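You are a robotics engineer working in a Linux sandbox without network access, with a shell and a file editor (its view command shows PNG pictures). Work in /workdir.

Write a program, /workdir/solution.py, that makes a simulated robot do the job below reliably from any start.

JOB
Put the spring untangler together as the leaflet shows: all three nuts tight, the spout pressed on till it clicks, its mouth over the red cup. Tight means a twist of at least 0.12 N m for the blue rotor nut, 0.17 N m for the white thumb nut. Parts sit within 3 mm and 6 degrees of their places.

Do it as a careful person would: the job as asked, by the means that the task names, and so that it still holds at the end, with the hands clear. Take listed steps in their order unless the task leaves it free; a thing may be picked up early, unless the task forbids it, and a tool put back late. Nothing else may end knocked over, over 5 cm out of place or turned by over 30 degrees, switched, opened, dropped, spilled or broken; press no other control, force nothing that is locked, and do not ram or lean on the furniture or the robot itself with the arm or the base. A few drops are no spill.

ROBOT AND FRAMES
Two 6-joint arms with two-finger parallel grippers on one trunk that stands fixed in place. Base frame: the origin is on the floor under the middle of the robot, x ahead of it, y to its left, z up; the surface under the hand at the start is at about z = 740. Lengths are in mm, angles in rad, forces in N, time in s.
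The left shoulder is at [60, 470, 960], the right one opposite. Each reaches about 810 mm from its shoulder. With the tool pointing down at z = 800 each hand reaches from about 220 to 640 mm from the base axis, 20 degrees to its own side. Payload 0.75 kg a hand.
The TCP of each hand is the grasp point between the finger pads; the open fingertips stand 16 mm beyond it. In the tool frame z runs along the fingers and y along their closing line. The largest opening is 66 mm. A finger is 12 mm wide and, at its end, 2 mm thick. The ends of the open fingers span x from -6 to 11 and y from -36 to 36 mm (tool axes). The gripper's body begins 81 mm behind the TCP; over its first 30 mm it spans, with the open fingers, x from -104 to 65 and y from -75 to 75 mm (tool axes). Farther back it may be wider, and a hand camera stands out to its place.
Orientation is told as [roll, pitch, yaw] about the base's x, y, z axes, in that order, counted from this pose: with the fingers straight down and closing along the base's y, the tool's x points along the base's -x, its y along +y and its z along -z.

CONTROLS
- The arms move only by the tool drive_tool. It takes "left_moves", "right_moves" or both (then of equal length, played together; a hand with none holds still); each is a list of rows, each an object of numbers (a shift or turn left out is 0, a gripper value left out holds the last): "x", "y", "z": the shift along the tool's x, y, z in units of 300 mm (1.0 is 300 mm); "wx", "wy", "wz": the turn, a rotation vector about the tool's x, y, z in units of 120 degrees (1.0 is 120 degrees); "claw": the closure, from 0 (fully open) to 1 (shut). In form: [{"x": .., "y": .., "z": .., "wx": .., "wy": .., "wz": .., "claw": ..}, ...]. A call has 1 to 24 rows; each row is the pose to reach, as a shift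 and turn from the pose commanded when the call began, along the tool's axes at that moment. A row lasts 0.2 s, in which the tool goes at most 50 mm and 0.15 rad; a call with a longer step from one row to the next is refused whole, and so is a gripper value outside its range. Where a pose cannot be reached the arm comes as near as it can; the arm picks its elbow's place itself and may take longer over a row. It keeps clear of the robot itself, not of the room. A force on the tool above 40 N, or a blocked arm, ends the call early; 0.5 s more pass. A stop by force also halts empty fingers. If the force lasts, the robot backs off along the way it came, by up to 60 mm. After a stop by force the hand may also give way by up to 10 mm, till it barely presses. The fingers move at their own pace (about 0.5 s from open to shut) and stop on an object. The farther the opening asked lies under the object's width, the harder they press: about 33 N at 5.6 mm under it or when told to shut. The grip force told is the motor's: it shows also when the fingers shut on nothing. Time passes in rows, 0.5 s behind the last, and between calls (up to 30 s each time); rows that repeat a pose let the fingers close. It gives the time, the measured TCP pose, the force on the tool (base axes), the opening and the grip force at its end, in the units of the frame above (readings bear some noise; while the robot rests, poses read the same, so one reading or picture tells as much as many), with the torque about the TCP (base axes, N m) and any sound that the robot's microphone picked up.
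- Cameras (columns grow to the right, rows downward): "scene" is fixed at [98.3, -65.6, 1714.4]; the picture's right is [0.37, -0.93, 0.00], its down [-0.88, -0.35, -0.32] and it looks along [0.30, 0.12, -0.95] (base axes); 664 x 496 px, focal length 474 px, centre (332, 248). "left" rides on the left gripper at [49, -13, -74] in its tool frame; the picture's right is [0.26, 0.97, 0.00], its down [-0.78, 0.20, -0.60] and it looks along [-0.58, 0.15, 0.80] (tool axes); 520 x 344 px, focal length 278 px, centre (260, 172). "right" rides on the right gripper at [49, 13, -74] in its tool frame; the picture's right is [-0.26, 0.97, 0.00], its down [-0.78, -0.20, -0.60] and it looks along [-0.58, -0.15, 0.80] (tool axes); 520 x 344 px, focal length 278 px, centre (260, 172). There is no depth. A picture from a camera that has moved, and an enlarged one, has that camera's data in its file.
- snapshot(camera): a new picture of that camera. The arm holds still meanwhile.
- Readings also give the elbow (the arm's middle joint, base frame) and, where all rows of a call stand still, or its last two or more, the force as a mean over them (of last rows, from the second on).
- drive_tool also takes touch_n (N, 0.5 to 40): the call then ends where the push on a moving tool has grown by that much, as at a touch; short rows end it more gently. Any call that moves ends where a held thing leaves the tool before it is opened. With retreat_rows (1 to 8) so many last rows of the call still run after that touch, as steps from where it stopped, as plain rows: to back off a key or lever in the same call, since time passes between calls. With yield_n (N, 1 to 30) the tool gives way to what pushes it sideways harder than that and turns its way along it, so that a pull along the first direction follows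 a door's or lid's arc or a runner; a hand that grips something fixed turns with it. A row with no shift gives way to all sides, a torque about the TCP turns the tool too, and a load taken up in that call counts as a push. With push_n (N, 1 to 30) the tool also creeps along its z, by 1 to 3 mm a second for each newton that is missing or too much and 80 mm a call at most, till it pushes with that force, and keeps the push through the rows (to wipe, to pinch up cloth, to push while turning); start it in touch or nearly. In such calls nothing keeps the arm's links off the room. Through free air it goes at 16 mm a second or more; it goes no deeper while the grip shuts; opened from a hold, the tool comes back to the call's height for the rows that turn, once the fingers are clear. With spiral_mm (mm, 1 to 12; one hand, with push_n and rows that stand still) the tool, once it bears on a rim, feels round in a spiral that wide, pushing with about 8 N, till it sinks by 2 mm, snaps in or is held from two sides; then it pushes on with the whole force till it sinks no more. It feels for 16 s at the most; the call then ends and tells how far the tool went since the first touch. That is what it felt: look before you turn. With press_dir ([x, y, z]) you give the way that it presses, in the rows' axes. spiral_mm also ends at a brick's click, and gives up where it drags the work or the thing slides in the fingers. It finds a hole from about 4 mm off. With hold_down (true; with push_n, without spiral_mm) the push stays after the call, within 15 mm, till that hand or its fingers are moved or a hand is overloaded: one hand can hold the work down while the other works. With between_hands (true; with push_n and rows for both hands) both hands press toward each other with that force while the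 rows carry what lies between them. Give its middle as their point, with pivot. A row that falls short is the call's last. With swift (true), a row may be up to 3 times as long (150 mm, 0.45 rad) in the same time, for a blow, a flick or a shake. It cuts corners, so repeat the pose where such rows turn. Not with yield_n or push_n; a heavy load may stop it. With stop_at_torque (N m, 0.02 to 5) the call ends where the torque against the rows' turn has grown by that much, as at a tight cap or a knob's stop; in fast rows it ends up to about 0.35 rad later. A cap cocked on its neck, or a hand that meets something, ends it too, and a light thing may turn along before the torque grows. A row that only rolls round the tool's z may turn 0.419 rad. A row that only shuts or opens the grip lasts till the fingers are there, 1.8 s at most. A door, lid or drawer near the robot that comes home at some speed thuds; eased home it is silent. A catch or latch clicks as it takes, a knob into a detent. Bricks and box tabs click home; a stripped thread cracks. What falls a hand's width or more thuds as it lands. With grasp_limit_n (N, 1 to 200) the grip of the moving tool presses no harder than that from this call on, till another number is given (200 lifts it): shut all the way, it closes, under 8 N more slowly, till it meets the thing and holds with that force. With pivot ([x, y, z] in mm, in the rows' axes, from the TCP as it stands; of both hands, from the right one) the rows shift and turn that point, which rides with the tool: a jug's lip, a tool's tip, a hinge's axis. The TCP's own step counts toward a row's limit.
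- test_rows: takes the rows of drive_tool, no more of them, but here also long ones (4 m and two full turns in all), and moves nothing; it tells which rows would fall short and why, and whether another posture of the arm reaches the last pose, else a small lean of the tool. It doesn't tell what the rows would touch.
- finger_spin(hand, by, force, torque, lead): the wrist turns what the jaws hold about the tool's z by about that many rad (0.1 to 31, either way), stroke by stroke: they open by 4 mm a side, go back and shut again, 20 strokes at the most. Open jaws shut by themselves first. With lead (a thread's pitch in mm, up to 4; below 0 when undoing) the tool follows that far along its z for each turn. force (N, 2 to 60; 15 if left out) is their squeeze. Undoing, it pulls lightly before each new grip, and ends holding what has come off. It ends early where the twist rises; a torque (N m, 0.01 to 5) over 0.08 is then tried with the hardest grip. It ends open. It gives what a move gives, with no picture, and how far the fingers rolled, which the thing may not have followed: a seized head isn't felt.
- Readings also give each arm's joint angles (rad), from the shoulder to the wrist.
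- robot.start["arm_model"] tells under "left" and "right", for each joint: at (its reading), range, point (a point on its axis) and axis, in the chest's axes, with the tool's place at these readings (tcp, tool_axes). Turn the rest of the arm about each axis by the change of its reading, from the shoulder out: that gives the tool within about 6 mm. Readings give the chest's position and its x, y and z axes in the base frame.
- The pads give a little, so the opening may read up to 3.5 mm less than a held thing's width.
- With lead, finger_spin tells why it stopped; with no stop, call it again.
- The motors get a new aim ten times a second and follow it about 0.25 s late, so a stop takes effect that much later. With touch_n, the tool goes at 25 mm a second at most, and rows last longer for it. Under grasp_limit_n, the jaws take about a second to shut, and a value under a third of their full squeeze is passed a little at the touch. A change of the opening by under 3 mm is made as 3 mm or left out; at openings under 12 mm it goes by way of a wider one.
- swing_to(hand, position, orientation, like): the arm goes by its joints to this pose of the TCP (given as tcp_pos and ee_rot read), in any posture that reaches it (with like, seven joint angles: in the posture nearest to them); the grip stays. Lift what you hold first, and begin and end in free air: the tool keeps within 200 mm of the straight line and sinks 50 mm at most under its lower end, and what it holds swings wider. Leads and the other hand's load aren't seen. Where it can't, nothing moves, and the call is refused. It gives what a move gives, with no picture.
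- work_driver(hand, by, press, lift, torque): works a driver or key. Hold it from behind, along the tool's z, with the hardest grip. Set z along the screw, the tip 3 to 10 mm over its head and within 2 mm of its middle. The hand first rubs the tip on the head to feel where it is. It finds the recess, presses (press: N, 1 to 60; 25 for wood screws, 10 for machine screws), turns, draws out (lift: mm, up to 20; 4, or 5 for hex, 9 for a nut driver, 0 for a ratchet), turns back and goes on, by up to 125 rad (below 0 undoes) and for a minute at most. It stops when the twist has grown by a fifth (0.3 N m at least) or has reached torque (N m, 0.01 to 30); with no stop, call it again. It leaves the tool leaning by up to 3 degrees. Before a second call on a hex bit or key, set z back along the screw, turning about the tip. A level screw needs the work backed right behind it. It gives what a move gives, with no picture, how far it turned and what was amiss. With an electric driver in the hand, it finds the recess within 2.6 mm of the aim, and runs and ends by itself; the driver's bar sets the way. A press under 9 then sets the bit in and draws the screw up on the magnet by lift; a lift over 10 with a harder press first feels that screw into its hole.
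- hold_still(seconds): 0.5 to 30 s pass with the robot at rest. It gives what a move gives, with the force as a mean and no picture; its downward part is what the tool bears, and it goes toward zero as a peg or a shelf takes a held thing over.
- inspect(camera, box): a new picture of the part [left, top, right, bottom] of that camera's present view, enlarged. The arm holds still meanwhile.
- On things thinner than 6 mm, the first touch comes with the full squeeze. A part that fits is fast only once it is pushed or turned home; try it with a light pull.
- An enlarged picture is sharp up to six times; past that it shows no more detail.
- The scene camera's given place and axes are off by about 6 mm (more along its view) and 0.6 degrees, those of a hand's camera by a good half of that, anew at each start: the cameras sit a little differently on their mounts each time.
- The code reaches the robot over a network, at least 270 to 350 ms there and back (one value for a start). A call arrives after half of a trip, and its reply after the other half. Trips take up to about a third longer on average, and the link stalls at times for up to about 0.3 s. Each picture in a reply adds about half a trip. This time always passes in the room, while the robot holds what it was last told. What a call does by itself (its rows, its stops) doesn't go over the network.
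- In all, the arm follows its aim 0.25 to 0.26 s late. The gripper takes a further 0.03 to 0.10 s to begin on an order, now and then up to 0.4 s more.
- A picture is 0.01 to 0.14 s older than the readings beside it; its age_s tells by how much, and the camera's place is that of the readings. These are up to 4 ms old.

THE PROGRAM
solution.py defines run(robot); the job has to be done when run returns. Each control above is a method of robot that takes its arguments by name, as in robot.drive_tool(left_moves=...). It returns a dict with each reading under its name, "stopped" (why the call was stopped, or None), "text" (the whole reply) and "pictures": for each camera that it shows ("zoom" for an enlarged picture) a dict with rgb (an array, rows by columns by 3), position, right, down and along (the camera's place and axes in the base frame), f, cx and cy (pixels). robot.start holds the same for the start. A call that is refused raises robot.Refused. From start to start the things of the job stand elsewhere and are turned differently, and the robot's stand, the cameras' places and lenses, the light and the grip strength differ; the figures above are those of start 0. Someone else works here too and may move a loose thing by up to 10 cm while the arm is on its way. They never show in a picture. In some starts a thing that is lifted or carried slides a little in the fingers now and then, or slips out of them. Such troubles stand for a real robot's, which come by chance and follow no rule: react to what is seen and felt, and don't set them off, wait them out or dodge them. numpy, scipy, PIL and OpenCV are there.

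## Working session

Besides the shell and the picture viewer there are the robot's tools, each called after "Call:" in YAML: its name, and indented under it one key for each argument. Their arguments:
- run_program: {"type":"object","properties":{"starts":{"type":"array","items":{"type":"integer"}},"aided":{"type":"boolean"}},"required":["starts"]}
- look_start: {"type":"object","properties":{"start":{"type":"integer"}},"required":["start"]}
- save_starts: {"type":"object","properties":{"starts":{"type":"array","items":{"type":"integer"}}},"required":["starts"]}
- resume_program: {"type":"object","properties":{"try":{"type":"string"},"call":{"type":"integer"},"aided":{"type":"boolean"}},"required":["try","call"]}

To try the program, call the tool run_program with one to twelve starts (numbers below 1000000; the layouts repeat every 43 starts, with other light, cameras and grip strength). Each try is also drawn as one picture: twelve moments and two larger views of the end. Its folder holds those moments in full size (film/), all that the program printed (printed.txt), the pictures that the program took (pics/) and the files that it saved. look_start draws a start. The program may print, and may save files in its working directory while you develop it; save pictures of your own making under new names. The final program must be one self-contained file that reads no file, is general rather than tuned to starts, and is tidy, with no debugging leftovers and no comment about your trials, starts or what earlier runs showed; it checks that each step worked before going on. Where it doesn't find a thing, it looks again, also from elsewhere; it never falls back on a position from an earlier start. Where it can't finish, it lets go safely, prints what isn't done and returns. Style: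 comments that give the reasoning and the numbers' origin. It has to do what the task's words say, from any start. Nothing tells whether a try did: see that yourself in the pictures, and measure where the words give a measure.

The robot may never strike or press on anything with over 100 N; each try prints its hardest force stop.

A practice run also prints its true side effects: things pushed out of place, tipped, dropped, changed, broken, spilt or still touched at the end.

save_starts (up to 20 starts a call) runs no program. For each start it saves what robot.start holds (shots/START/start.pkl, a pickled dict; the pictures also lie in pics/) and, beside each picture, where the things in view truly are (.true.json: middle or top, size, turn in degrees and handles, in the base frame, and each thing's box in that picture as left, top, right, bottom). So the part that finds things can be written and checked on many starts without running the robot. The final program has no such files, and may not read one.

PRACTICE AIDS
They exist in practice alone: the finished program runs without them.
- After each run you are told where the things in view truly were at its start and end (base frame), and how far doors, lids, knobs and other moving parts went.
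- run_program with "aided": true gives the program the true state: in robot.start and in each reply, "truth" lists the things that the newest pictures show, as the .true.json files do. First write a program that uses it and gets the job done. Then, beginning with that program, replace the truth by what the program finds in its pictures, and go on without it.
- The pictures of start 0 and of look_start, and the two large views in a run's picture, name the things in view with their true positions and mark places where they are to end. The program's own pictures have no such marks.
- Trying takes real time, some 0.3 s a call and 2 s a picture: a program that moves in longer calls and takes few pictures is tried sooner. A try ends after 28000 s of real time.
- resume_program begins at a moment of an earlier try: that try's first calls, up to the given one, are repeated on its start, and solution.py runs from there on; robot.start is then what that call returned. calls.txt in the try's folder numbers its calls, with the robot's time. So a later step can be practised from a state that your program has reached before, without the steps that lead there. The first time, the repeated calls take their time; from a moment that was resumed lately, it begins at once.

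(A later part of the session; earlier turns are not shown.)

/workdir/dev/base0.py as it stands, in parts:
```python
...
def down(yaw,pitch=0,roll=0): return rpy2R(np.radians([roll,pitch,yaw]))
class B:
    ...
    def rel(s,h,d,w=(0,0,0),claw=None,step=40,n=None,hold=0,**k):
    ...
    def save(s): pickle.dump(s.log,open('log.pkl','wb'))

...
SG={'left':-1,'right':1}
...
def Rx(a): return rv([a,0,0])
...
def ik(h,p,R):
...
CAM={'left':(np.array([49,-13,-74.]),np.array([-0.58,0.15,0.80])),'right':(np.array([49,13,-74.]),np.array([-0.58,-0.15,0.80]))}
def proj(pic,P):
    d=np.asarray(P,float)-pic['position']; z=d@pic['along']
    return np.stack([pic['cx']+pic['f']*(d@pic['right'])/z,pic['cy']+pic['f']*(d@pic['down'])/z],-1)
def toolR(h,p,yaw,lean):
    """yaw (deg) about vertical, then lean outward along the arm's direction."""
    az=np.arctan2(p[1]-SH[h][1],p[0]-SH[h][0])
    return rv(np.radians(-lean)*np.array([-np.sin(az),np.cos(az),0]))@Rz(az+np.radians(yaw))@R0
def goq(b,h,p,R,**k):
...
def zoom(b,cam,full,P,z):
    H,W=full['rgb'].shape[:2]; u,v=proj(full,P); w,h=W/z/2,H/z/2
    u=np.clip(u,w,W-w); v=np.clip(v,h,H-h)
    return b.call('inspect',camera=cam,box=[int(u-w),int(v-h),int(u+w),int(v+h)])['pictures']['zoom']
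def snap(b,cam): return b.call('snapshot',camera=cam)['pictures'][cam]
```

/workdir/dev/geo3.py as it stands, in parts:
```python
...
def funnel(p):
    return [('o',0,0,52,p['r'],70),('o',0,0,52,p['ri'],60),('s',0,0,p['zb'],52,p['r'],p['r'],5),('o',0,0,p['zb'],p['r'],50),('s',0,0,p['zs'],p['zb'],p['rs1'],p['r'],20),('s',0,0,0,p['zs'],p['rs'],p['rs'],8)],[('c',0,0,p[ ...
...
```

```bash
mkdir -p /workdir/src; cd /workdir; cat > src/10_geom.py <<'EOF'
"""Puts the spring untangler together with two soft, inexact arms.

Order, from the leaflet: base, rotor, blue nut, drum, lid, two white nuts, cup, spout, funnel.

The arms' readings are off by degrees and their joints stick, so every part has a measured edge
model that is fitted to the pictures: on the table to grasp it, in the fingers to know how it is
held, and on the base to know where the hand truly is. Lengths are in mm, angles in rad, and a
pose is a 4 x 4 matrix.
"""
import cv2
import numpy as np
from scipy import ndimage
from scipy.spatial.transform import Rotation

PI, DEG = np.pi, np.pi / 180
UP = np.array([0.0, 0.0, 1.0])
TABLE = 740.0
HANDS = ("left", "right")


class Trouble(Exception):
    """A step can't be carried out as things stand."""


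# --------------------------------------------------------------------------------------- poses

def turn(vector):
    return Rotation.from_rotvec(vector).as_matrix()


def turn_of(R):
    return Rotation.from_matrix(R[:3, :3]).as_rotvec()


def rx(a):
    c, s = np.cos(a), np.sin(a)
    return np.array([[1, 0, 0], [0, c, -s], [0, s, c]])


def ry(a):
    c, s = np.cos(a), np.sin(a)
    return np.array([[c, 0, s], [0, 1, 0], [-s, 0, c]])


def rz(a):
    c, s = np.cos(a), np.sin(a)
    return np.array([[c, -s, 0], [s, c, 0], [0, 0, 1]])


def pose(p=(0, 0, 0), R=None):
    T = np.eye(4)
    T[:3, 3] = p
    if R is not None:
        T[:3, :3] = R
    return T


def inv(T):
    return pose(-T[:3, :3].T @ T[:3, 3], T[:3, :3].T)


def apply(T, points):
    return np.asarray(points, float) @ T[:3, :3].T + T[:3, 3]


def nudge(x):
    """The pose of a six-vector: shift, then rotation vector."""
    return pose(x[:3], turn(x[3:]))


def gap(A, B):
    """The six-vector that leads from A to B, in A's axes."""
    D = inv(A) @ B
    return np.r_[D[:3, 3], turn_of(D)]


def adjoint(T):
    """Takes a six-vector in T's own axes to the axes that T is given in."""
    R, A = T[:3, :3], np.zeros((6, 6))
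    A[:3, :3] = A[3:, 3:] = R
    A[:3, 3:] = np.cross(T[:3, 3], R.T).T
    return A


def spread(shift, degrees):
    """Covariance of a six-vector from its standard deviations."""
    return np.diag(np.r_[np.ones(3) * shift, np.ones(3) * degrees * DEG] ** 2)


def flat(x, y, yaw=0.0, z=TABLE):
    return pose((x, y, z), rz(yaw))


def yaw_of(T):
    return np.arctan2(T[1, 0], T[0, 0])


def tilt_of(T):
    return np.arccos(np.clip(T[2, 2], -1, 1))


def wrap(a):
    return (a + PI) % (2 * PI) - PI


def norm(v):
    return float(np.linalg.norm(v))


def unit(v):
    return np.asarray(v, float) / norm(v)


def blend(A, B, t):
    x = gap(A, B)
    return A @ nudge(t * x)


# ---------------------------------------------------------------------------------- kinematics

# Link lengths and the upper arm's crank, from the joint points of robot.start["arm_model"].
UPPER_ARM, FOREARM, HAND, CRANK = 305.9, 300.0, 200.0, 0.1974
SHOULDER = {"left": np.array([60.0, 470.0, 960.0]), "right": np.array([60.0, -470.0, 960.0])}
MIRROR = {"left": -1, "right": 1}
JOINT_LOW = np.array([-3.05, -1.81, 0.22, -3.05, -1.83, -3.05])
JOINT_HIGH = np.array([3.05, 1.22, 3.10, 3.05, 2.19, 3.05])
DOWN = np.diag([-1.0, 1.0, -1.0])


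def forward(hand, q):
    s = MIRROR[hand]
    waist = rz(s * q[0])
    fore = waist @ ry(q[1] + q[2])
    R = fore @ rz(s * q[3]) @ ry(q[4]) @ rz(s * q[5])
    upper = waist @ ry(q[1] + CRANK)
    return pose(SHOULDER[hand] + UPPER_ARM * upper[:, 2] + FOREARM * fore[:, 2] + HAND * R[:, 2], R)


def backward(hand, T, like=None):
    """Joint angles with the elbow up, nearest to `like`; None where the arm is too short."""
    s = MIRROR[hand]
    w = T[:3, 3] - HAND * T[:3, 2] - SHOULDER[hand]
    d = norm(w)
    if not 100 < d < UPPER_ARM + FOREARM - 0.01:
        return None
    heading = np.arctan2(w[1], w[0])
    inner = np.arccos((UPPER_ARM ** 2 + d * d - FOREARM ** 2) / (2 * UPPER_ARM * d))
    q1 = np.arctan2(np.hypot(w[0], w[1]), w[2]) - inner - CRANK
    q2 = np.arccos((d * d - UPPER_ARM ** 2 - FOREARM ** 2) / (2 * UPPER_ARM * FOREARM)) + CRANK
    M = (rz(heading) @ ry(q1 + q2)).T @ T[:3, :3]
    q3, q4 = np.arctan2(M[1, 2], M[0, 2]), np.arccos(np.clip(M[2, 2], -1, 1))
    q5 = np.arctan2(M[2, 1], -M[2, 0])
    if abs(wrap(s * q3 - (0 if like is None else like[3]))) > PI / 2:
        q3, q4, q5 = wrap(q3 + PI), -q4, wrap(q5 + PI)
    q = np.array([s * heading, q1, q2, s * q3, q4, s * q5])
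    if like is not None:
        q[5] = like[5] + wrap(q[5] - like[5])
    return q


def jacobian(hand, q):
    """Shift of the TCP and turn of the tool, in base axes, for each joint."""
    s = MIRROR[hand]
    T, waist = forward(hand, q), rz(s * q[0])
    fore = waist @ ry(q[1] + q[2])
    elbow = SHOULDER[hand] + UPPER_ARM * (waist @ ry(q[1] + CRANK))[:, 2]
    wrist = T[:3, 3] - HAND * T[:3, 2]
    axes = np.array([s * UP, waist[:, 1], waist[:, 1], s * fore[:, 2],
                     (fore @ rz(s * q[3]))[:, 1], s * T[:3, 2]])
    points = np.array([SHOULDER[hand], SHOULDER[hand], elbow, wrist, wrist, wrist])
    return np.vstack([np.cross(axes, T[:3, 3] - points).T, axes.T])


def camera_mount(hand):
    """The hand camera's nominal pose in the tool frame, as the task gives it."""
    s = MIRROR[hand]
    axes = np.array([[-0.2567 * s, 0.9665, 0], [-0.7752, -0.2060 * s, -0.5972],
                     [-0.5772, -0.1532 * s, 0.8021]])
    return pose((48.9, 12.6 * s, -74.1), Rotation.from_matrix(axes.T).as_matrix())
EOF
cat > src/20_shapes.py <<'EOF'


# -------------------------------------------------------------------------------------- shapes

class Shape:
    """A rigid thing: the edges that a picture shows of it, coloured spots, and its solid."""

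    def __init__(self):
        self.points, self.tangents = np.zeros((0, 3)), np.zeros((0, 3))
        self.spots, self.spot_normals, self.colours = np.zeros((0, 3)), np.zeros((0, 3)), []
        self.limbs, self.pipes = [], []               # outlines that depend on the viewpoint
        self.cones, self.blocks, self.balls = [], [], []

    def edge(self, points, tangents):
        self.points = np.vstack([self.points, points])
        self.tangents = np.vstack([self.tangents, tangents])

    def circle(self, x, y, z, r, first=0.0, last=2 * PI, step=2.0):
        n = max(int(r * (last - first) / step), int(2.5 * (last - first)))
        a = first + (np.arange(n) + 0.5) / n * (last - first)
        self.edge(np.c_[x + r * np.cos(a), y + r * np.sin(a), z + 0 * a],
                  np.c_[-np.sin(a), np.cos(a), 0 * a])

    def line(self, a, b, step=2.5):
        a, b = np.array(a, float), np.array(b, float)
        n = max(2, int(norm(b - a) / step))
        t = (np.arange(n)[:, None] + 1) / (n + 1)
        self.edge(a + t * (b - a), np.tile(unit(b - a), (n, 1)))

    def cone(self, x, y, z0, z1, r0, r1=None, outline=True, solid=True):
        cone = (x, y, z0, z1, r0, r0 if r1 is None else r1)
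        if outline:
            self.limbs.append(cone)
        if solid:
            self.cones.append(cone)

    def block(self, low, high):
        self.blocks.append((np.vstack([np.eye(3), -np.eye(3)]), np.r_[high, np.negative(low)]))

    def paint(self, colour, spots, normals=UP):
        spots = np.array(spots, float)
        self.spots = np.vstack([self.spots, spots])
        self.spot_normals = np.vstack([self.spot_normals, np.broadcast_to(normals, spots.shape)])
        self.colours += [colour] * len(spots)

    def paint_ring(self, colour, x, y, z, r, n, facing=(0, 1)):
        """Spots on a circle; `facing` is their normal's outward and upward part."""
        a = (np.arange(n) + 0.5) * 2 * PI / n
        out = np.c_[np.cos(a), np.sin(a), 0 * a]
        self.paint(colour, [x, y, z] + r * out, facing[0] * out + facing[1] * UP)

    def edges(self, eye):
        """Edge points and their tangents as seen from `eye`, hidden ones included."""
        P, T = [self.points], [self.tangents]
        for x, y, z0, z1, r0, r1 in self.limbs:
            e = eye - [x, y, z0]
            cosine = (r0 + (r1 - r0) / (z1 - z0) * e[2]) / max(np.hypot(e[0], e[1]), 1e-6)
            if abs(cosine) > 0.95:
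                continue
            n = max(2, int(np.hypot(z1 - z0, r1 - r0) / 2.5))
            t = (np.arange(n)[:, None] + 1) / (n + 1)
            for side in (1, -1):
                a = np.arctan2(e[1], e[0]) + side * np.arccos(cosine)
                out = np.array([np.cos(a), np.sin(a), 0])
                low, high = [x, y, z0] + r0 * out, [x, y, z1] + r1 * out
                P.append(low + t * (high - low))
                T.append(np.tile(unit(high - low), (n, 1)))
        for middle, along, r in self.pipes:
            v = eye - middle
            v -= along * (v * along).sum(1, keepdims=True)
            d = np.maximum(np.linalg.norm(v, axis=1, keepdims=True), r)
            for side in (1, -1):
                P.append(middle + r / d * (r / d * v
                                           + side * np.sqrt(1 - (r / d) ** 2) * np.cross(along, v)))
                T.append(along)
        return np.vstack(P), np.vstack(T)

    def hides(self, P, eye, grow=-0.3):
        """Which of the points the solid, grown by `grow`, covers as seen from `eye`."""
        D = eye - P
        hidden = np.zeros(len(P), bool)
        for normals, limits in self.blocks:
            room, rate = limits + grow - P @ normals.T, D @ normals.T
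            t = room / np.where(abs(rate) < 1e-9, 1e-9, rate)
            hidden |= (np.where(rate <= -1e-9, t, 0).max(1).clip(0)
                       < np.where(rate > -1e-9, t, 1).min(1).clip(None, 1))
        for centre, r in self.balls:
            t = (((centre - P) * D).sum(1) / (D * D).sum(1)).clip(0, 1)
            hidden |= np.linalg.norm(centre - P - t[:, None] * D, axis=1) < r + grow
        rise = np.where(abs(D[:, 2]) < 1e-9, 1e-9, D[:, 2])
        for x, y, z0, z1, r0, r1 in self.cones:
            a, b = (z0 - grow - P[:, 2]) / rise, (z1 + grow - P[:, 2]) / rise
            low, high = np.minimum(a, b).clip(0), np.maximum(a, b).clip(None, 1)
            slope = (r1 - r0) / (z1 - z0)
            r, dr, off = r0 + grow + slope * (P[:, 2] - z0), slope * rise, P[:, :2] - [x, y]
            A = (D[:, :2] ** 2).sum(1) - dr * dr
            B, C = (off * D[:, :2]).sum(1) - r * dr, (off * off).sum(1) - r * r
            nearest = np.clip(-B / np.maximum(A, 1e-9), low, np.maximum(low, high))
            hidden |= (low < high) & (np.min([A * t * t + 2 * B * t + C
                                              for t in (low, nearest, high)], axis=0) < 0)
        return hidden

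    def skin(self, step=3.0):
        """Points all over the solid's surface, for keeping clear of it."""
        out = []
        for x, y, z0, z1, r0, r1 in self.cones or self.limbs:
            rings = [(z0 + t * (z1 - z0), r0 + t * (r1 - r0))
                     for t in np.linspace(0, 1, int((z1 - z0) / step) + 2)]
            if self.cones:
                rings += [(z1, r) for r in np.arange(0, r1, step)]
            for z, r in rings:
                a = np.linspace(0, 2 * PI, int(2 * PI * r / step) + 4)
                out.append(np.c_[x + r * np.cos(a), y + r * np.sin(a), z + 0 * a])
        for _, limits in self.blocks:
            axes = [np.linspace(-lo, hi, int((hi + lo) / step) + 2)
                    for hi, lo in zip(limits[:3], limits[3:])]
            grid = np.stack(np.meshgrid(*axes), -1).reshape(-1, 3)
            out.append(grid[((grid == limits[:3]) | (grid == -limits[3:])).any(1)])
        ways = np.array([unit(v) for v in np.mgrid[-1:2, -1:2, -1:2].reshape(3, -1).T if v.any()])
        out += [centre + r * ways for centre, r in self.balls]
        return np.vstack(out)


# All sizes below were measured by fitting these same edges to close-ups from many sides. A part's
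# origin is the middle of its underside, and z points up as it sits in the finished untangler.
RING_TOP, DISC_TOP, COLLAR_TOP, SHAFT_TIP, ROD_TIP = 72.0, 76.2, 80.3, 110.0, 166.0
ROD_Y, DISH_X, DISH_FLOOR, DISH_TOP = 52.0, 92.0, 72.0, 78.0
ROTOR_HEIGHT, DRUM_HEIGHT, LID_THICK = 16.0, 70.0, 8.0
SOCKET_X, SOCKET_TOP, SPIGOT_X, SPIGOT_TOP = -18.0, 22.0, 24.0, 20.0
SPOUT_RISE, SPOUT_SPAN, SPOUT_COLLAR = 33.0, 67.0, 15.7
PLATE = np.array([(-58, -62), (126, -62), (126, 62), (-58, 62)], float)


def base_shape():
    """Origin on the table under the shaft; x points to the cup's dish."""
    s = Shape()
    for a, b in zip(PLATE, np.roll(PLATE, 1, 0)):
        s.line((*a, 10), (*b, 10), step=4)
    s.block((-58, -62, 0), (126, 62, 10))
    s.paint("grey", [(x, y, 10) for x in range(-48, 120, 24) for y in (-52, -26, 26, 52)])
    s.cone(0, 0, 10, 66, 41.7)                                                     # motor
    s.circle(0, 0, 10, 41.7, step=4)
    s.paint_ring("blue", 0, 0, 22, 41.7, 16, (1, 0))
    s.cone(0, 0, 66, RING_TOP, 47, outline=False)
    s.circle(0, 0, 66, 47, step=4)
    s.circle(0, 0, RING_TOP, 47, step=3)
    s.cone(0, 0, 70, DISC_TOP, 36, outline=False)
    s.circle(0, 0, DISC_TOP, 36, step=3)
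    s.paint_ring("grey", 0, 0, DISC_TOP, 26, 12)
    s.block((-10, -61, 65), (10, 61, 71.4))                                        # the rods' ears
    for side in (1, -1):
        corners = [(x, side * y, 71.4) for x, y in ((-10, 47), (-10, 61), (10, 61), (10, 47))]
        for a, b in zip(corners, corners[1:]):
            s.line(a, b)
        s.cone(0, side * ROD_Y, RING_TOP, ROD_TIP - 1, 2.8)
        s.circle(0, side * ROD_Y, ROD_TIP, 2)
    s.cone(0, 0, 75, COLLAR_TOP, 7, outline=False)                                 # shaft
    s.circle(0, 0, COLLAR_TOP, 7)
    s.cone(0, 0, COLLAR_TOP, 95.4, 3.9)
    s.cone(0, 0, 95.4, SHAFT_TIP - 1, 2.8)
    s.circle(0, 0, SHAFT_TIP, 2)
    s.cone(DISH_X, 0, 10, 66, 11.5)                                                # dish
    s.cone(DISH_X, 0, 66, DISH_TOP, 28.3)
    s.circle(DISH_X, 0, 66, 28.3, step=3)
    s.circle(DISH_X, 0, DISH_TOP, 28.3, step=3)
    s.circle(DISH_X, 0, DISH_TOP, 25, step=3)
    s.paint_ring("grey", DISH_X, 0, DISH_TOP, 14, 6)
    return s


def rotor_shape():
    s = Shape()
    s.cone(0, 0, 0, 4, 29, outline=False)
    s.circle(0, 0, 4, 29)
    s.cone(0, 0, 4, ROTOR_HEIGHT, 9)
    s.circle(0, 0, ROTOR_HEIGHT, 9, step=1)
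    s.circle(0, 0, ROTOR_HEIGHT, 4.15, step=1)
    s.block((-28, -1.5, 0), (28, 1.5, 14))
    s.block((-1.5, -28, 0), (1.5, 28, 14))
    for k in range(4):
        for side in (1.5, -1.5):
            s.line(rz(k * PI / 2) @ (10, side, 14), rz(k * PI / 2) @ (28, side, 14))
    s.paint_ring("orange", 0, 0, 4, 24, 16)
    s.paint_ring("orange", 0, 0, ROTOR_HEIGHT, 6.5, 6)
    return s


def nut_shape(colour, r, height, boss):
    s = Shape()
    s.cone(0, 0, 0, 5.6, boss, outline=False)
    s.cone(0, 0, 5.6, height, r)
    s.circle(0, 0, height, r, step=1)
    s.circle(0, 0, 5.6, r)
    s.circle(0, 0, height, 3.05, step=0.6)
    s.paint_ring(colour, 0, 0, height, r - 2.5, 12)
    s.paint_ring(colour, 0, 0, height, 5.5, 6)
    s.paint_ring(colour, 0, 0, 10, r, 10, (1, 0))
    s.paint("dark", [(0, 0, height)])
    return s


def drum_shape():
    s = Shape()
    s.cone(0, 0, 0, DRUM_HEIGHT, 40, solid=False)              # one sees through it
    for z in (0, DRUM_HEIGHT):
        s.circle(0, 0, z, 40, step=2.5)
    s.circle(0, 0, DRUM_HEIGHT, 37, step=2.5)
    for z in (15, 35, 55):
        s.paint_ring("glass", 0, 0, z, 40, 14, (1, 0))
    return s


def lid_shape():
    """The spigot for the spout lies toward +x, the funnel's socket toward -x."""
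    s, big, small = Shape(), 43.0, 9.1
    a = np.arcsin((big - small) / ROD_Y)
    for half in (0, PI):
        s.circle(0, 0, LID_THICK, big, half - a, half + a)
        s.circle(0, ROD_Y * np.cos(half), LID_THICK, small, half + a, half + PI - a)
        s.circle(0, ROD_Y * np.cos(half), LID_THICK, 3.85, step=0.8)
        for side in (1, -1):
            s.line(rz(half) @ (side * big * np.cos(a), big * np.sin(a), LID_THICK),
                   rz(half) @ (side * small * np.cos(a), ROD_Y + small * np.sin(a), LID_THICK))
    for t in np.linspace(-1, 1, 17):
        s.cone(0, t * ROD_Y, 0, LID_THICK, big - (big - small) * abs(t), outline=False)
    s.cone(SOCKET_X, 0, LID_THICK, SOCKET_TOP, 12.4, outline=False)
    s.circle(SOCKET_X, 0, SOCKET_TOP, 12.4)
    s.circle(SOCKET_X, 0, SOCKET_TOP, 9.35)
    s.cone(SPIGOT_X, 0, LID_THICK, SPIGOT_TOP - 1, 7.9)
    s.circle(SPIGOT_X, 0, SPIGOT_TOP, 7.0, step=1)
    s.circle(SPIGOT_X, 0, SPIGOT_TOP, 4.75, step=1)
    s.paint("dark", [(x * k, y, LID_THICK) for k in (1, -1) for x, y in
                     ((3, 0), (36, 12), (36, -12), (24, 28), (24, -28), (8, 24), (8, -24),
                      (10, 44), (10, -44))])
    s.paint_ring("grey", SPIGOT_X, 0, SPIGOT_TOP, 6.2, 6)
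    return s


def cup_shape():
    s = Shape()
    s.cone(0, 0, 0, 48, 24)
    s.circle(0, 0, 48, 24, step=1.5)
    s.circle(0, 0, 48, 21.8, step=1.5)
    s.circle(0, 0, 0, 24)
    s.paint_ring("red", 0, 0, 48, 19, 12)
    for z in (8, 36):
        s.paint_ring("red", 0, 0, z, 24, 12, (1, 0))
    return s


def funnel_shape():
    s = Shape()
    s.cone(0, 0, 0, 13, 8)
    s.cone(0, 0, 13, 42, 9, 28)
    s.cone(0, 0, 42, 52, 28)
    s.circle(0, 0, 52, 28, step=1.5)
    s.circle(0, 0, 52, 25.8, step=1.5)
    s.circle(0, 0, 42, 28)
    s.paint_ring("yellow", 0, 0, 52, 23, 14)
    s.paint_ring("yellow", 0, 0, 52, 12, 6)
    for z, r in ((6, 8), (20, 13.6), (34, 22.8), (46, 28)):
        s.paint_ring("yellow", 0, 0, z, r, 10, (1, 0))
    return s


def spout_shape():
    """Origin in the mouth of the collar that goes on the lid; x points to the outlet."""
    s, r, inner, outer, mouth = Shape(), 7.9, 10.0, 16.0, -8.0
    path = [((0, 0, z), UP) for z in np.linspace(SPOUT_COLLAR + 1.5, SPOUT_RISE - inner, 3)]
    path += [((inner * (1 - np.cos(a)), 0, SPOUT_RISE - inner * (1 - np.sin(a))),
              (np.sin(a), 0, np.cos(a))) for a in np.linspace(0, PI / 2, 9)[1:-1]]
    path += [((x, 0, SPOUT_RISE), (1, 0, 0)) for x in np.linspace(inner, SPOUT_SPAN - outer, 18)]
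    path += [((SPOUT_SPAN - outer * (1 - np.sin(a)), 0, SPOUT_RISE - outer * (1 - np.cos(a))),
              (np.cos(a), 0, -np.sin(a))) for a in np.linspace(0, PI / 2, 11)[1:-1]]
    middle, along = (np.array(v, float) for v in zip(*path))
    s.pipes.append((middle, along, r))
    s.balls += [(centre, r - 0.2) for centre in middle]
    s.cone(0, 0, 0, SPOUT_COLLAR, 11)
    s.cone(SPOUT_SPAN, 0, mouth, SPOUT_RISE - outer, r)
    s.circle(0, 0, 0, 11, step=1.5)
    s.circle(0, 0, SPOUT_COLLAR, 11, step=1.5)
    s.circle(SPOUT_SPAN, 0, mouth, r, step=1.5)
    inside = [*middle[::2], *[(SPOUT_SPAN, 0, z) for z in (-3, 2, 7, 12)],
              *[(x, 0, z) for x in (-6, 0, 6) for z in (4, 11)]]
    s.paint("white", inside, (0, 0, 0))                       # no normal: seen from any side
    return s


SHAPES = {"base": base_shape(), "rotor": rotor_shape(), "drum": drum_shape(), "lid": lid_shape(),
          "blue nut": nut_shape("blue", 11.5, 14, 7.2), "white nut": nut_shape("white", 12.2, 15, 7.6),
          "cup": cup_shape(), "funnel": funnel_shape(), "spout": spout_shape()}


def fingers_shape(opening):
    """Both fingers in the tool frame: wedges that widen from 12 mm at the tip to 56 at the root."""
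    s = Shape()
    for side in (1, -1):
        normals = np.array([(1, 0, 0.33), (-1, 0, 0.33), (0, -side, 0), (0, side, 0.45),
                            (0, 0, 1), (0, 0, -1)])
        tip = np.array([(9, 0, 16), (-4, 0, 16), (0, side * opening / 2, 16),
                        (0, side * (opening / 2 + 2.5), 16), (0, 0, 16), (0, 0, -60)])
        normals = normals / np.linalg.norm(normals, axis=1, keepdims=True)
        s.blocks.append((normals, (normals * tip).sum(1)))
    return s
EOF
cat > src/30_vision.py <<'EOF'


# -------------------------------------------------------------------------------------- vision

# Colours are told in log(R/G), log(B/G) and log brightness. The table's green, the commonest colour
# of any view, gives each camera's cast: neutral grey lies this far from it.
GREY_FROM_GREEN = np.array([0.24, 0.17, 0.0])
# Hue (degrees), its half width and the least strength of each paint in that plane.
PAINTS = {"orange": (-52, 16, 0.62), "red": (-8, 18, 0.5), "yellow": (-83, 12, 0.85),
          "blue": (139, 28, 0.35), "green": (-143, 20, 0.17)}
WAYS = 8                                              # edge directions that are told apart


def ramp(v, low, high):
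    return np.clip((v - low) / (high - low), 0, 1)


def log_colour(rgb):
    v = np.log(cv2.GaussianBlur(rgb.astype(np.float32), (0, 0), 0.9) + 6)
    return np.dstack([v[..., 0] - v[..., 1], v[..., 2] - v[..., 1], v.mean(2)])


def table_colour(rgb):
    """The table's log colour and the share of the picture that it fills."""
    v = log_colour(rgb)
    green = (v[..., 0] < -0.07) & (v[..., 1] < -0.13) & (v[..., 2] > 3.5)
    return (np.median(v[green], axis=0), green.mean()) if green.any() else (None, 0.0)


class Picture:
    def __init__(self, data, green):
        self.rgb, self.f, self.green = data["rgb"], float(data["f"]), green
        self.centre = np.array([data["cx"], data["cy"]]) - 0.5
        self.size = np.array(self.rgb.shape[1::-1])
        axes = np.array([data["right"], data["down"], data["along"]]).T
        self.told = pose(data["position"], Rotation.from_matrix(axes).as_matrix())
        self.pose = self.told                         # replaced by the calibrated pose
        self.blinds = []                              # (shape, pose in the camera's frame)
        # The square root evens out the grain between light and dark.
        self.soft = np.sqrt(cv2.GaussianBlur(self.rgb.astype(np.float32), (0, 0), 0.9) + 4)
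        self.grain = float(np.median(np.linalg.norm(self.soft[2:] - self.soft[:-2], axis=2))) / 2
        self.cache = {}

    def pixels(self, in_camera):
        return self.centre + self.f * in_camera[..., :2] / np.maximum(in_camera[..., 2:], 1.0)

    def project(self, points):
        return self.pixels(apply(inv(self.pose), points))

    def inside(self, uv, margin=3):
        return ((uv >= margin) & (uv <= self.size - 1 - margin)).all(-1)

    def colour(self, name):
        """How well each pixel matches a colour, 0 to 1."""
        if "hue" not in self.cache:
            v = log_colour(self.rgb) - (self.green + GREY_FROM_GREEN).astype(np.float32)
            self.cache["hue"] = (np.arctan2(v[..., 1], v[..., 0]) / DEG,
                                 np.hypot(v[..., 0], v[..., 1]), v[..., 2])
        if name not in self.cache:
            hue, strength, light = self.cache["hue"]

            def near(middle, width):
                return ramp(abs((hue - middle + 180) % 360 - 180), 1.4 * width, 0.8 * width)
            if name in PAINTS:
                middle, width, least = PAINTS[name]
                match = near(middle, width) * ramp(strength, 0.6 * least, 1.1 * least)
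            elif name == "glass":                     # the drum turns the green behind it bluish
                match = near(172, 22) * ramp(strength, 0.07, 0.13) * ramp(strength, 0.45, 0.3)
            else:
                low, high = {"grey": (-0.5, -0.2), "white": (-0.1, 0.3), "dark": (-0.1, -0.4)}[name]
                match = ramp(strength, 0.2, 0.11) * ramp(light, low, high)
            self.cache[name] = match.astype(np.float32)
        return self.cache[name]

    def evidence(self, blur, colours):
        """Maps of edge strength for each direction, then of the colours, at half size."""
        if "ways" not in self.cache:
            gx, gy = (cv2.Sobel(self.soft, -1, *d, ksize=5) / 128 for d in ((1, 0), (0, 1)))
            xx, xy, yy = ((a * b).sum(2) for a, b in ((gx, gx), (gx, gy), (gy, gy)))
            xx, xy, yy = (cv2.GaussianBlur(m, (0, 0), 1.0) for m in (xx, xy, yy))
            scale = xx + yy + (0.03 + 1.5 * self.grain) ** 2
            self.cache["ways"] = [
                np.maximum(((xx - yy) * np.cos(2 * a) + 2 * xy * np.sin(2 * a)) / scale, 0) ** 2
                for a in np.arange(WAYS) * PI / WAYS]
        key = (blur, tuple(colours))
        if key not in self.cache:
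            def smooth(m, sigma):
                half = cv2.resize(m.astype(np.float32), None, fx=0.5, fy=0.5,
                                  interpolation=cv2.INTER_AREA)
                return cv2.GaussianBlur(half, (0, 0), max(sigma / 2, 0.3))
            # Busy backgrounds such as the leaflet have edges everywhere: only the excess counts.
            busy = smooth(np.mean(self.cache["ways"], axis=0), 10)
            maps = [(smooth(m, blur) - busy) * (1 + blur / 4) for m in self.cache["ways"]]
            maps += [smooth(self.colour(name), blur / 2) - 0.3 for name in colours]
            self.cache[key] = np.pad(np.array(maps), ((0, 0), (1, 1), (1, 1)))
        return self.cache[key]

    def look_up(self, maps, layer, uv):
        u = np.clip(uv[..., 0] * 0.5 + 1.25, 0, maps.shape[2] - 1).astype(np.int32)
        v = np.clip(uv[..., 1] * 0.5 + 1.25, 0, maps.shape[1] - 1).astype(np.int32)
        return maps[layer, v, u]

    def crossings(self, uv, normal, reach):
        """Edge strength along each normal, out to `reach` pixels either way."""
        steps = np.arange(-reach - 1, reach + 2)[None, :, None]
        along, total = np.c_[-normal[:, 1], normal[:, 0]], 0
        for side in (-3, -1.5, 0, 1.5, 3):
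            at = (uv[:, None] + steps * normal[:, None] + side * along[:, None]).astype(np.float32)
            total = total + cv2.remap(self.soft, at[..., 0], at[..., 1], cv2.INTER_CUBIC,
                                      borderMode=cv2.BORDER_REPLICATE)
        return np.linalg.norm(total[:, 2:] - total[:, :-2], axis=2) / 10


class Sight:
    """What one picture should show of a body: a list of (shape, pose on the body)."""

    def __init__(self, picture, body, T, others=()):
        self.picture = picture
        self.to_camera = inv(picture.pose) @ T
        eye = inv(self.to_camera)[:3, 3]
        solids = [(s, inv(A), -0.3) for s, A in body]
        solids += [(s, inv(A) @ T, 1.0) for s, A in others]
        solids += [(s, inv(A) @ self.to_camera, 1.5) for s, A in picture.blinds]

        def shown(P, own=True):
            in_camera = apply(self.to_camera, P)
            ok = (in_camera[:, 2] > 15) & picture.inside(picture.pixels(in_camera))
            for shape, A, grow in solids[0 if own else len(body):]:
                ok[ok] = ~shape.hides(apply(A, P[ok]), apply(A, eye), grow)
            return ok
        edges = [(s.edges(apply(inv(A), eye)), A) for s, A in body]
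        P = np.vstack([apply(A, p) for (p, _), A in edges])
        tangents = np.vstack([t @ A[:3, :3].T for (_, t), A in edges])
        ok = shown(P)
        self.points, self.in_camera = P[ok], apply(self.to_camera, P[ok])
        self.uv = picture.pixels(self.in_camera)
        t = picture.pixels(apply(self.to_camera, P[ok] + 0.05 * tangents[ok])) - self.uv
        self.normal = np.c_[t[:, 1], -t[:, 0]] / (np.linalg.norm(t, axis=1, keepdims=True) + 1e-12)
        spots = np.vstack([apply(A, s.spots) for s, A in body])
        facing = np.vstack([s.spot_normals @ A[:3, :3].T for s, A in body])
        any_side = ~facing.any(1)
        ok = np.where(any_side, shown(spots, own=False), shown(spots + 0.5 * facing)
                      & ((facing * (eye - spots)).sum(1) > 0.15 * norm(eye)))
        self.spots = spots[ok]
        self.colours = [c for c, k in zip(sum((s.colours for s, _ in body), []), ok) if k]

    def slopes(self):
        """Pixels that each edge point moves along its normal for a six-vector of the body."""
        c, n = self.in_camera, self.normal
        g = np.c_[n / c[:, 2:], -(n * c[:, :2]).sum(1) / c[:, 2] ** 2] @ self.to_camera[:3, :3]
        return self.picture.f * np.c_[g, np.cross(self.points, g)]

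    def offsets(self, sigma):
        """Distance to the likeliest edge along each normal, and a weight (0 where none shows)."""
        reach = int(2.5 * sigma + 2)
        E = self.picture.crossings(self.uv, self.normal, reach)
        steps, middle = np.arange(1 - reach, reach), E[:, 1:-1]
        floor = 0.015 + 1.2 * self.picture.grain
        peak = (middle >= E[:, :-2]) & (middle > E[:, 2:]) & (middle > floor)
        merit = peak * np.sqrt(np.minimum(middle, 0.5)) * np.exp(-0.5 * (steps / sigma) ** 2)
        i, j = np.arange(len(E)), merit.argmax(1)
        a, b, c = E[i, j], E[i, j + 1], E[i, j + 2]
        found = merit.max(1) > 0
        between = np.where(found, 0.5 * (a - c) / np.minimum(a - 2 * b + c, -1e-9), 0)
        return steps[j] + between, found * ramp(b, 0.5 * floor, 0.15 + 2 * floor)

    def merit(self, R, p, blur):
        """Evidence for the body moved by each of the turns R and shifts p."""
        names = sorted(set(self.colours))
        skip = max(1, len(self.points) // 220)
        n = self.normal[::skip]
        layer = np.r_[np.round(np.arctan2(n[:, 1], n[:, 0]) / PI * WAYS) % WAYS,
                      [WAYS + names.index(c) for c in self.colours]].astype(int)
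        weight = np.r_[np.full(len(n), 1 / max(len(n), 1)),
                       np.full(len(self.spots), 0.6 / max(len(self.spots), 8))]
        P = np.vstack([self.points[::skip], self.spots]).astype(np.float32)
        C = self.to_camera
        moved = P @ (C[:3, :3] @ R).transpose(0, 2, 1).astype(np.float32)
        moved += apply(C, p)[:, None].astype(np.float32)
        maps = self.picture.evidence(blur, names)
        return self.picture.look_up(maps, layer, self.picture.pixels(moved)) @ weight

    def paint_match(self):
        if not len(self.spots):
            return 0.0
        uv = self.picture.pixels(apply(self.to_camera, self.spots)).round().astype(int)
        return float(np.mean([self.picture.colour(c)[v, u] for c, (u, v) in zip(self.colours, uv)]))


class Fit:
    """A fitted pose. `edges` is the share of its edges found, `paint` that of its colours."""

    def __init__(self, T, information, edges, paint, count):
        self.T, self.information = T, information
        self.edges, self.paint, self.count = edges, paint, count
        self.merit = edges + 0.4 * paint


def settle(pictures, body, T, prior, cov, others=(), sigmas=(3, 2, 1.5, 1.2, 1)):
    """Robust least squares on the edges nearest to where the pose T puts them."""
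    stiff = np.linalg.inv(cov)
    for sigma in sigmas:
        sights = [s for s in (Sight(p, body, T, others) for p in pictures) if len(s.points)]
        if not sights:
            return Fit(T, np.zeros((6, 6)), 0.0, 0.0, 0)
        d, w = (np.concatenate(v) for v in zip(*(s.offsets(sigma) for s in sights)))
        J, x, off = np.vstack([s.slopes() for s in sights]), np.zeros(6), gap(T, prior)
        for _ in range(4):
            # Neighbouring points err together, so each counts as good to about 1.5 px only.
            weight = 0.45 * w / (1 + ((d - J @ x) / (0.6 * sigma)) ** 2)
            information = J.T @ (weight[:, None] * J)
            x = np.linalg.solve(information + stiff, J.T @ (weight * d) + stiff @ off)
        T = T @ nudge(x)
    found = np.exp(-0.5 * ((d - J @ x) / 0.9) ** 2) * np.minimum(2 * w, 1)
    return Fit(T, information, float(found.mean()), np.mean([s.paint_match() for s in sights]),
               len(d))


def fit(pictures, body, prior, cov, others=(), rivals=3):
    """The body's pose near `prior`: a population search on blurred evidence, then `settle`."""
    sights = [s for s in (Sight(p, body, prior, others) for p in pictures) if len(s.points) > 8]
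    if not sights:
        return Fit(prior, np.zeros((6, 6)), 0.0, 0.0, 0)
    root = np.linalg.cholesky(cov)
    moves = np.vstack([s.slopes() for s in sights]) @ root
    # Steps are scaled so that each direction moves the edges by about the present blur.
    power, axes = np.linalg.eigh(moves.T @ moves / len(moves))
    reach = np.sqrt(power.clip(1e-9))
    rng = np.random.default_rng(0)
    z = np.vstack([np.zeros(6), 1.3 * rng.normal(size=(min(int(60 * reach[-1]) + 200, 2500), 6))])
    for blur in [b for b in (12, 6, 3) if b < reach[-1]] + [1.5]:
        for size in (1.0, 0.6, 0.35):
            x = z @ root.T
            merit = sum(s.merit(turn(x[:, 3:]), x[:, :3], blur) for s in sights) / len(sights)
            z = z[np.argsort(0.003 * (z * z).sum(1) - merit)]
            best = []                                 # unlike leaders, so that rivals stay alive
            for candidate in z[:200]:
                if len(best) < 12 and all(norm((candidate - b) @ axes * reach) > size * blur
                                          for b in best):
                    best.append(candidate)
            best = np.array(best)
            step = np.minimum(size * blur / reach, 0.6) * rng.normal(size=(420, 6))
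            parents = (len(best) * rng.random(420) ** 2).astype(int)
            z = np.vstack([best, best[parents] + step @ axes.T])
    starts = [prior @ nudge(root @ b) for b in best[:1]]
    starts += [prior @ nudge(root @ b) for b in best[1:]
               if norm((b - best[0]) @ axes * reach) > 2][:rivals - 1]
    rough = [settle(pictures, body, T, prior, cov, others, (2.5, 1.5)) for T in starts]
    return settle(pictures, body, max(rough, key=lambda f: f.merit).T, prior, cov, others,
                  (1.5, 1.2, 1))


def alone(name):
    return [(SHAPES[name], np.eye(4))]


def seen_from(camera, T, shift, degrees):
    """What a camera's pose error means as an error of the body at T."""
    A = adjoint(inv(T) @ camera)
    return A @ spread(shift, degrees) @ A.T
EOF
cat > dev/lib.py <<'EOF'
import glob, pickle, time, sys
for f in sorted(glob.glob('/workdir/src/*.py')): exec(compile(open(f).read(),f,'exec'))
np.set_printoptions(suppress=True,linewidth=200,precision=2)
def drawfit(pic,body,T,others=(),im=None,col=(255,0,255),k=1):
    s=Sight(pic,body,T,others)
    if im is None: im=cv2.resize(pic.rgb,None,fx=k,fy=k,interpolation=cv2.INTER_CUBIC)
    for u in s.uv:
        x,y=((u+.5)*k-.5).round().astype(int); im[y:y+k,x:x+k]=col
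    return im
def sheet(ims,name='/workdir/pics/a.png',c=3):
    h=max(i.shape[0] for i in ims); w=max(i.shape[1] for i in ims); M=np.zeros((h*((len(ims)+c-1)//c),w*c,3),np.uint8)
    for j,i in enumerate(ims): M[(j//c)*h:(j//c)*h+i.shape[0],(j%c)*w:(j%c)*w+i.shape[1]]=i
    cv2.imwrite(name,M[...,::-1])
def truebase(t):
    R=rz(t['yaw']*DEG); return pose(np.array([*t['centre'][:2],740])-R@[34,0,0],R)
EOF
cat dev/base0.py > solution.py; cat >> solution.py <<'EOF'
def run(robot):
    b=B(robot); rng=np.random.default_rng(1)
    t=[t for t in robot.start['truth'] if t['name']=='untangler base'][0]
    C=np.array([*t['centre'][:2],800.])
    for h in ['left','right']: goq(b,h,np.array([250,400*-SG[h],1100.]),down(0))
    f=snap(b,'scene'); zoom(b,'scene',f,C,4.5)
    for h in ['left','right']:
        n=0; M=np.array([[-.2567*SG[h],.9665,0],[-.7752,-.206*SG[h],-.5972],[-.5772,-.1532*SG[h],.8021]]).T
        while n<22:
            p=np.array([rng.uniform(260,540),rng.uniform(-330,330),rng.uniform(975,1080)])
            R=toolR(h,p,rng.uniform(-160,160),rng.uniform(-10,35))@Rx(rng.uniform(-.3,.3))
            q=ik(h,p,R)
            if q is None or q[2]<.45 or abs(q[3])>.8 or q[4]>2.05 or q[4]<.4 or abs(q[5])>2.9: continue
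            c=(R@M).T@(C-p-R@CAM[h][0]); u=c[:2]/c[2]*278
            if c[2]<0 or abs(u[0])>55 or not -110<u[1]<50 or c[2]>480: continue
            r=goq(b,h,p,R); r=b.rel(h,[0,0,0],claw=[0,.3,0,.6,0,.15][n%6],hold=2); f=snap(b,h); zoom(b,h,f,C,min(3,c[2]/170)); n+=1
        goq(b,h,np.array([250,400*-SG[h],1100.]),down(0))
    b.save()
EOF
```

```text
(no output)
```

Call:
run_program:
  starts: [1,4,8]
  aided: true

```text
start 1: the program ran to its end; ended at 275 s after 184 calls; force stops 0; side effects: none; picture: runs/010_start1/film.png
truly, at the start (base frame, mm): untangler base middle [509.0, 28.0, 823.0], turned -103.0 degrees; orange rotor middle [313.0, 43.0, 748.0], turned 139.0 degrees; clear drum middle [512.0, 197.0, 775.0], turned -76.0 degrees; black drum lid middle [321.0, 164.0, 751.0], turned 96.0 degrees; red catch cup middle [393.0, -166.0, 764.0], turned -169.0 degrees; yellow funnel middle [576.0, -138.0, 766.0], turned 179.0 degrees; blue rotor nut middle [394.0, 42.0, 747.0], turned -60.0 degrees; white thumb nut middle [231.0, -199.0, 747.0], turned 34.0 degrees; white thumb nut middle [332.0, -125.0, 747.0], turned -126.0 degrees; grey outlet spout middle [293.0, -50.0, 749.0], turned 37.0 degrees; brass thumb nut middle [413.0, -283.0, 747.0], turned -90.0 degrees; ram bar middle [350.0, -340.0, 747.0], turned -90.0 degrees; peg board middle [509.0, -160.0, 759.0], turned -76.0 degrees; steel lever middle [280.0, -343.0, 754.0], turned 180.0 degrees; red spacer middle [473.0, -285.0, 750.0], turned -90.0 degrees; brass thumb nut middle [413.0, -343.0, 747.0], turned -90.0 degrees
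truly, at the end (base frame, mm): untangler base middle [509.0, 28.0, 823.0], turned -103.0 degrees; orange rotor middle [313.0, 43.0, 748.0], turned 139.0 degrees; clear drum middle [512.0, 197.0, 775.0], turned -76.0 degrees; black drum lid middle [321.0, 164.0, 751.0], turned 96.0 degrees; red catch cup middle [393.0, -166.0, 764.0], turned -169.0 degrees; yellow funnel middle [576.0, -138.0, 766.0], turned 179.0 degrees; blue rotor nut middle [394.0, 42.0, 747.0], turned -60.0 degrees; white thumb nut middle [231.0, -199.0, 747.0], turned 34.0 degrees; white thumb nut middle [332.0, -125.0, 747.0], turned -126.0 degrees; grey outlet spout middle [293.0, -50.0, 749.0], turned 37.0 degrees; steel lever middle [280.0, -343.0, 754.0], turned 180.0 degrees; black ball knob middle [280.0, -490.0, 753.0], turned -90.0 degrees; ram bar middle [350.0, -340.0, 747.0], turned -90.0 degrees; brass die middle [350.0, -490.0, 751.0], turned -90.0 degrees; brass thumb nut middle [413.0, -343.0, 747.0], turned -90.0 degrees; brass thumb nut middle [413.0, -283.0, 747.0], turned -90.0 degrees

start 4: the program ran to its end; ended at 304 s after 185 calls; force stops 0; side effects: none; picture: runs/010_start4/film.png
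truly, at the start (base frame, mm): untangler base middle [468.0, 55.0, 823.0], turned 6.0 degrees; orange rotor middle [418.0, 176.0, 748.0], turned 81.0 degrees; clear drum middle [437.0, 293.0, 775.0], turned -150.0 degrees; black drum lid middle [294.0, 319.0, 751.0], turned -90.0 degrees; red catch cup middle [283.0, -138.0, 764.0], turned 159.0 degrees; yellow funnel middle [305.0, 0.0, 766.0], turned 119.0 degrees; blue rotor nut middle [413.0, -185.0, 747.0], turned -90.0 degrees; white thumb nut middle [385.0, -97.0, 747.0], turned 46.0 degrees; white thumb nut middle [259.0, 135.0, 747.0], turned -153.0 degrees; grey outlet spout middle [320.0, 136.0, 749.0], turned 93.0 degrees; brass thumb nut middle [413.0, -233.0, 747.0], turned -90.0 degrees; ram bar middle [350.0, -290.0, 747.0], turned -90.0 degrees; steel lever middle [280.0, -293.0, 754.0], turned 180.0 degrees; peg board middle [485.0, -101.0, 759.0], turned -90.0 degrees; red spacer middle [473.0, -235.0, 750.0], turned -90.0 degrees; brass thumb nut middle [413.0, -293.0, 747.0], turned -90.0 degrees
truly, at the end (base frame, mm): untangler base middle [468.0, 55.0, 823.0], turned 6.0 degrees; orange rotor middle [418.0, 176.0, 748.0], turned 81.0 degrees; clear drum middle [437.0, 293.0, 775.0], turned -150.0 degrees; black drum lid middle [294.0, 319.0, 751.0], turned -90.0 degrees; red catch cup middle [283.0, -138.0, 764.0], turned 159.0 degrees; yellow funnel middle [305.0, 0.0, 766.0], turned 119.0 degrees; blue rotor nut middle [413.0, -185.0, 747.0], turned -90.0 degrees; white thumb nut middle [385.0, -97.0, 747.0], turned 46.0 degrees; white thumb nut middle [259.0, 135.0, 747.0], turned -153.0 degrees; grey outlet spout middle [320.0, 136.0, 749.0], turned 93.0 degrees; black ball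 knob middle [280.0, -440.0, 753.0], turned -90.0 degrees; steel lever middle [280.0, -293.0, 754.0], turned 180.0 degrees; brass die middle [350.0, -440.0, 751.0], turned -90.0 degrees; ram bar middle [350.0, -290.0, 747.0], turned -90.0 degrees; brass thumb nut middle [413.0, -293.0, 747.0], turned -90.0 degrees; blue bridge middle [332.0, -610.0, 765.0], turned -90.0 degrees

start 8: the program ran to its end; ended at 276 s after 186 calls; force stops 0; side effects: none; picture: runs/010_start8/film.png
truly, at the start (base frame, mm): untangler base middle [468.0, 113.0, 823.0], turned 87.0 degrees; orange rotor middle [239.0, 152.0, 748.0], turned 90.0 degrees; clear drum middle [518.0, 300.0, 775.0], turned -96.0 degrees; black drum lid middle [362.0, 296.0, 751.0], turned 169.0 degrees; red catch cup middle [295.0, -141.0, 764.0], turned -56.0 degrees; yellow funnel middle [511.0, -147.0, 778.0], turned 130.0 degrees; blue rotor nut middle [275.0, -11.0, 747.0], turned 7.0 degrees; white thumb nut middle [363.0, -102.0, 747.0], turned 64.0 degrees; white thumb nut middle [349.0, 183.0, 747.0], turned 176.0 degrees; grey outlet spout middle [334.0, 97.0, 749.0], turned 91.0 degrees; brass thumb nut middle [413.0, -233.0, 747.0], turned -90.0 degrees; ram bar middle [350.0, -290.0, 747.0], turned -90.0 degrees; steel lever middle [280.0, -293.0, 754.0], turned 180.0 degrees; peg board middle [524.0, -104.0, 759.0], turned -90.0 degrees; red spacer middle [473.0, -235.0, 750.0], turned -90.0 degrees; return spring middle [530.0, -235.0, 762.0], turned -90.0 degrees
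truly, at the end (base frame, mm): untangler base middle [468.0, 113.0, 823.0], turned 87.0 degrees; orange rotor middle [239.0, 152.0, 748.0], turned 90.0 degrees; clear drum middle [518.0, 300.0, 775.0], turned -96.0 degrees; black drum lid middle [362.0, 296.0, 751.0], turned 169.0 degrees; red catch cup middle [295.0, -141.0, 764.0], turned -56.0 degrees; yellow funnel middle [511.0, -147.0, 778.0], turned 130.0 degrees; blue rotor nut middle [275.0, -11.0, 747.0], turned 7.0 degrees; white thumb nut middle [363.0, -102.0, 747.0], turned 64.0 degrees; white thumb nut middle [349.0, 183.0, 747.0], turned 176.0 degrees; grey outlet spout middle [334.0, 97.0, 749.0], turned 91.0 degrees; black ball knob middle [280.0, -440.0, 753.0], turned -90.0 degrees; steel lever middle [280.0, -293.0, 754.0], turned 180.0 degrees; brass die middle [350.0, -440.0, 751.0], turned -90.0 degrees; ram bar middle [350.0, -290.0, 747.0], turned -90.0 degrees; brass thumb nut middle [413.0, -293.0, 747.0], turned -90.0 degrees; blue bridge middle [332.0, -610.0, 765.0], turned -90.0 degrees
```

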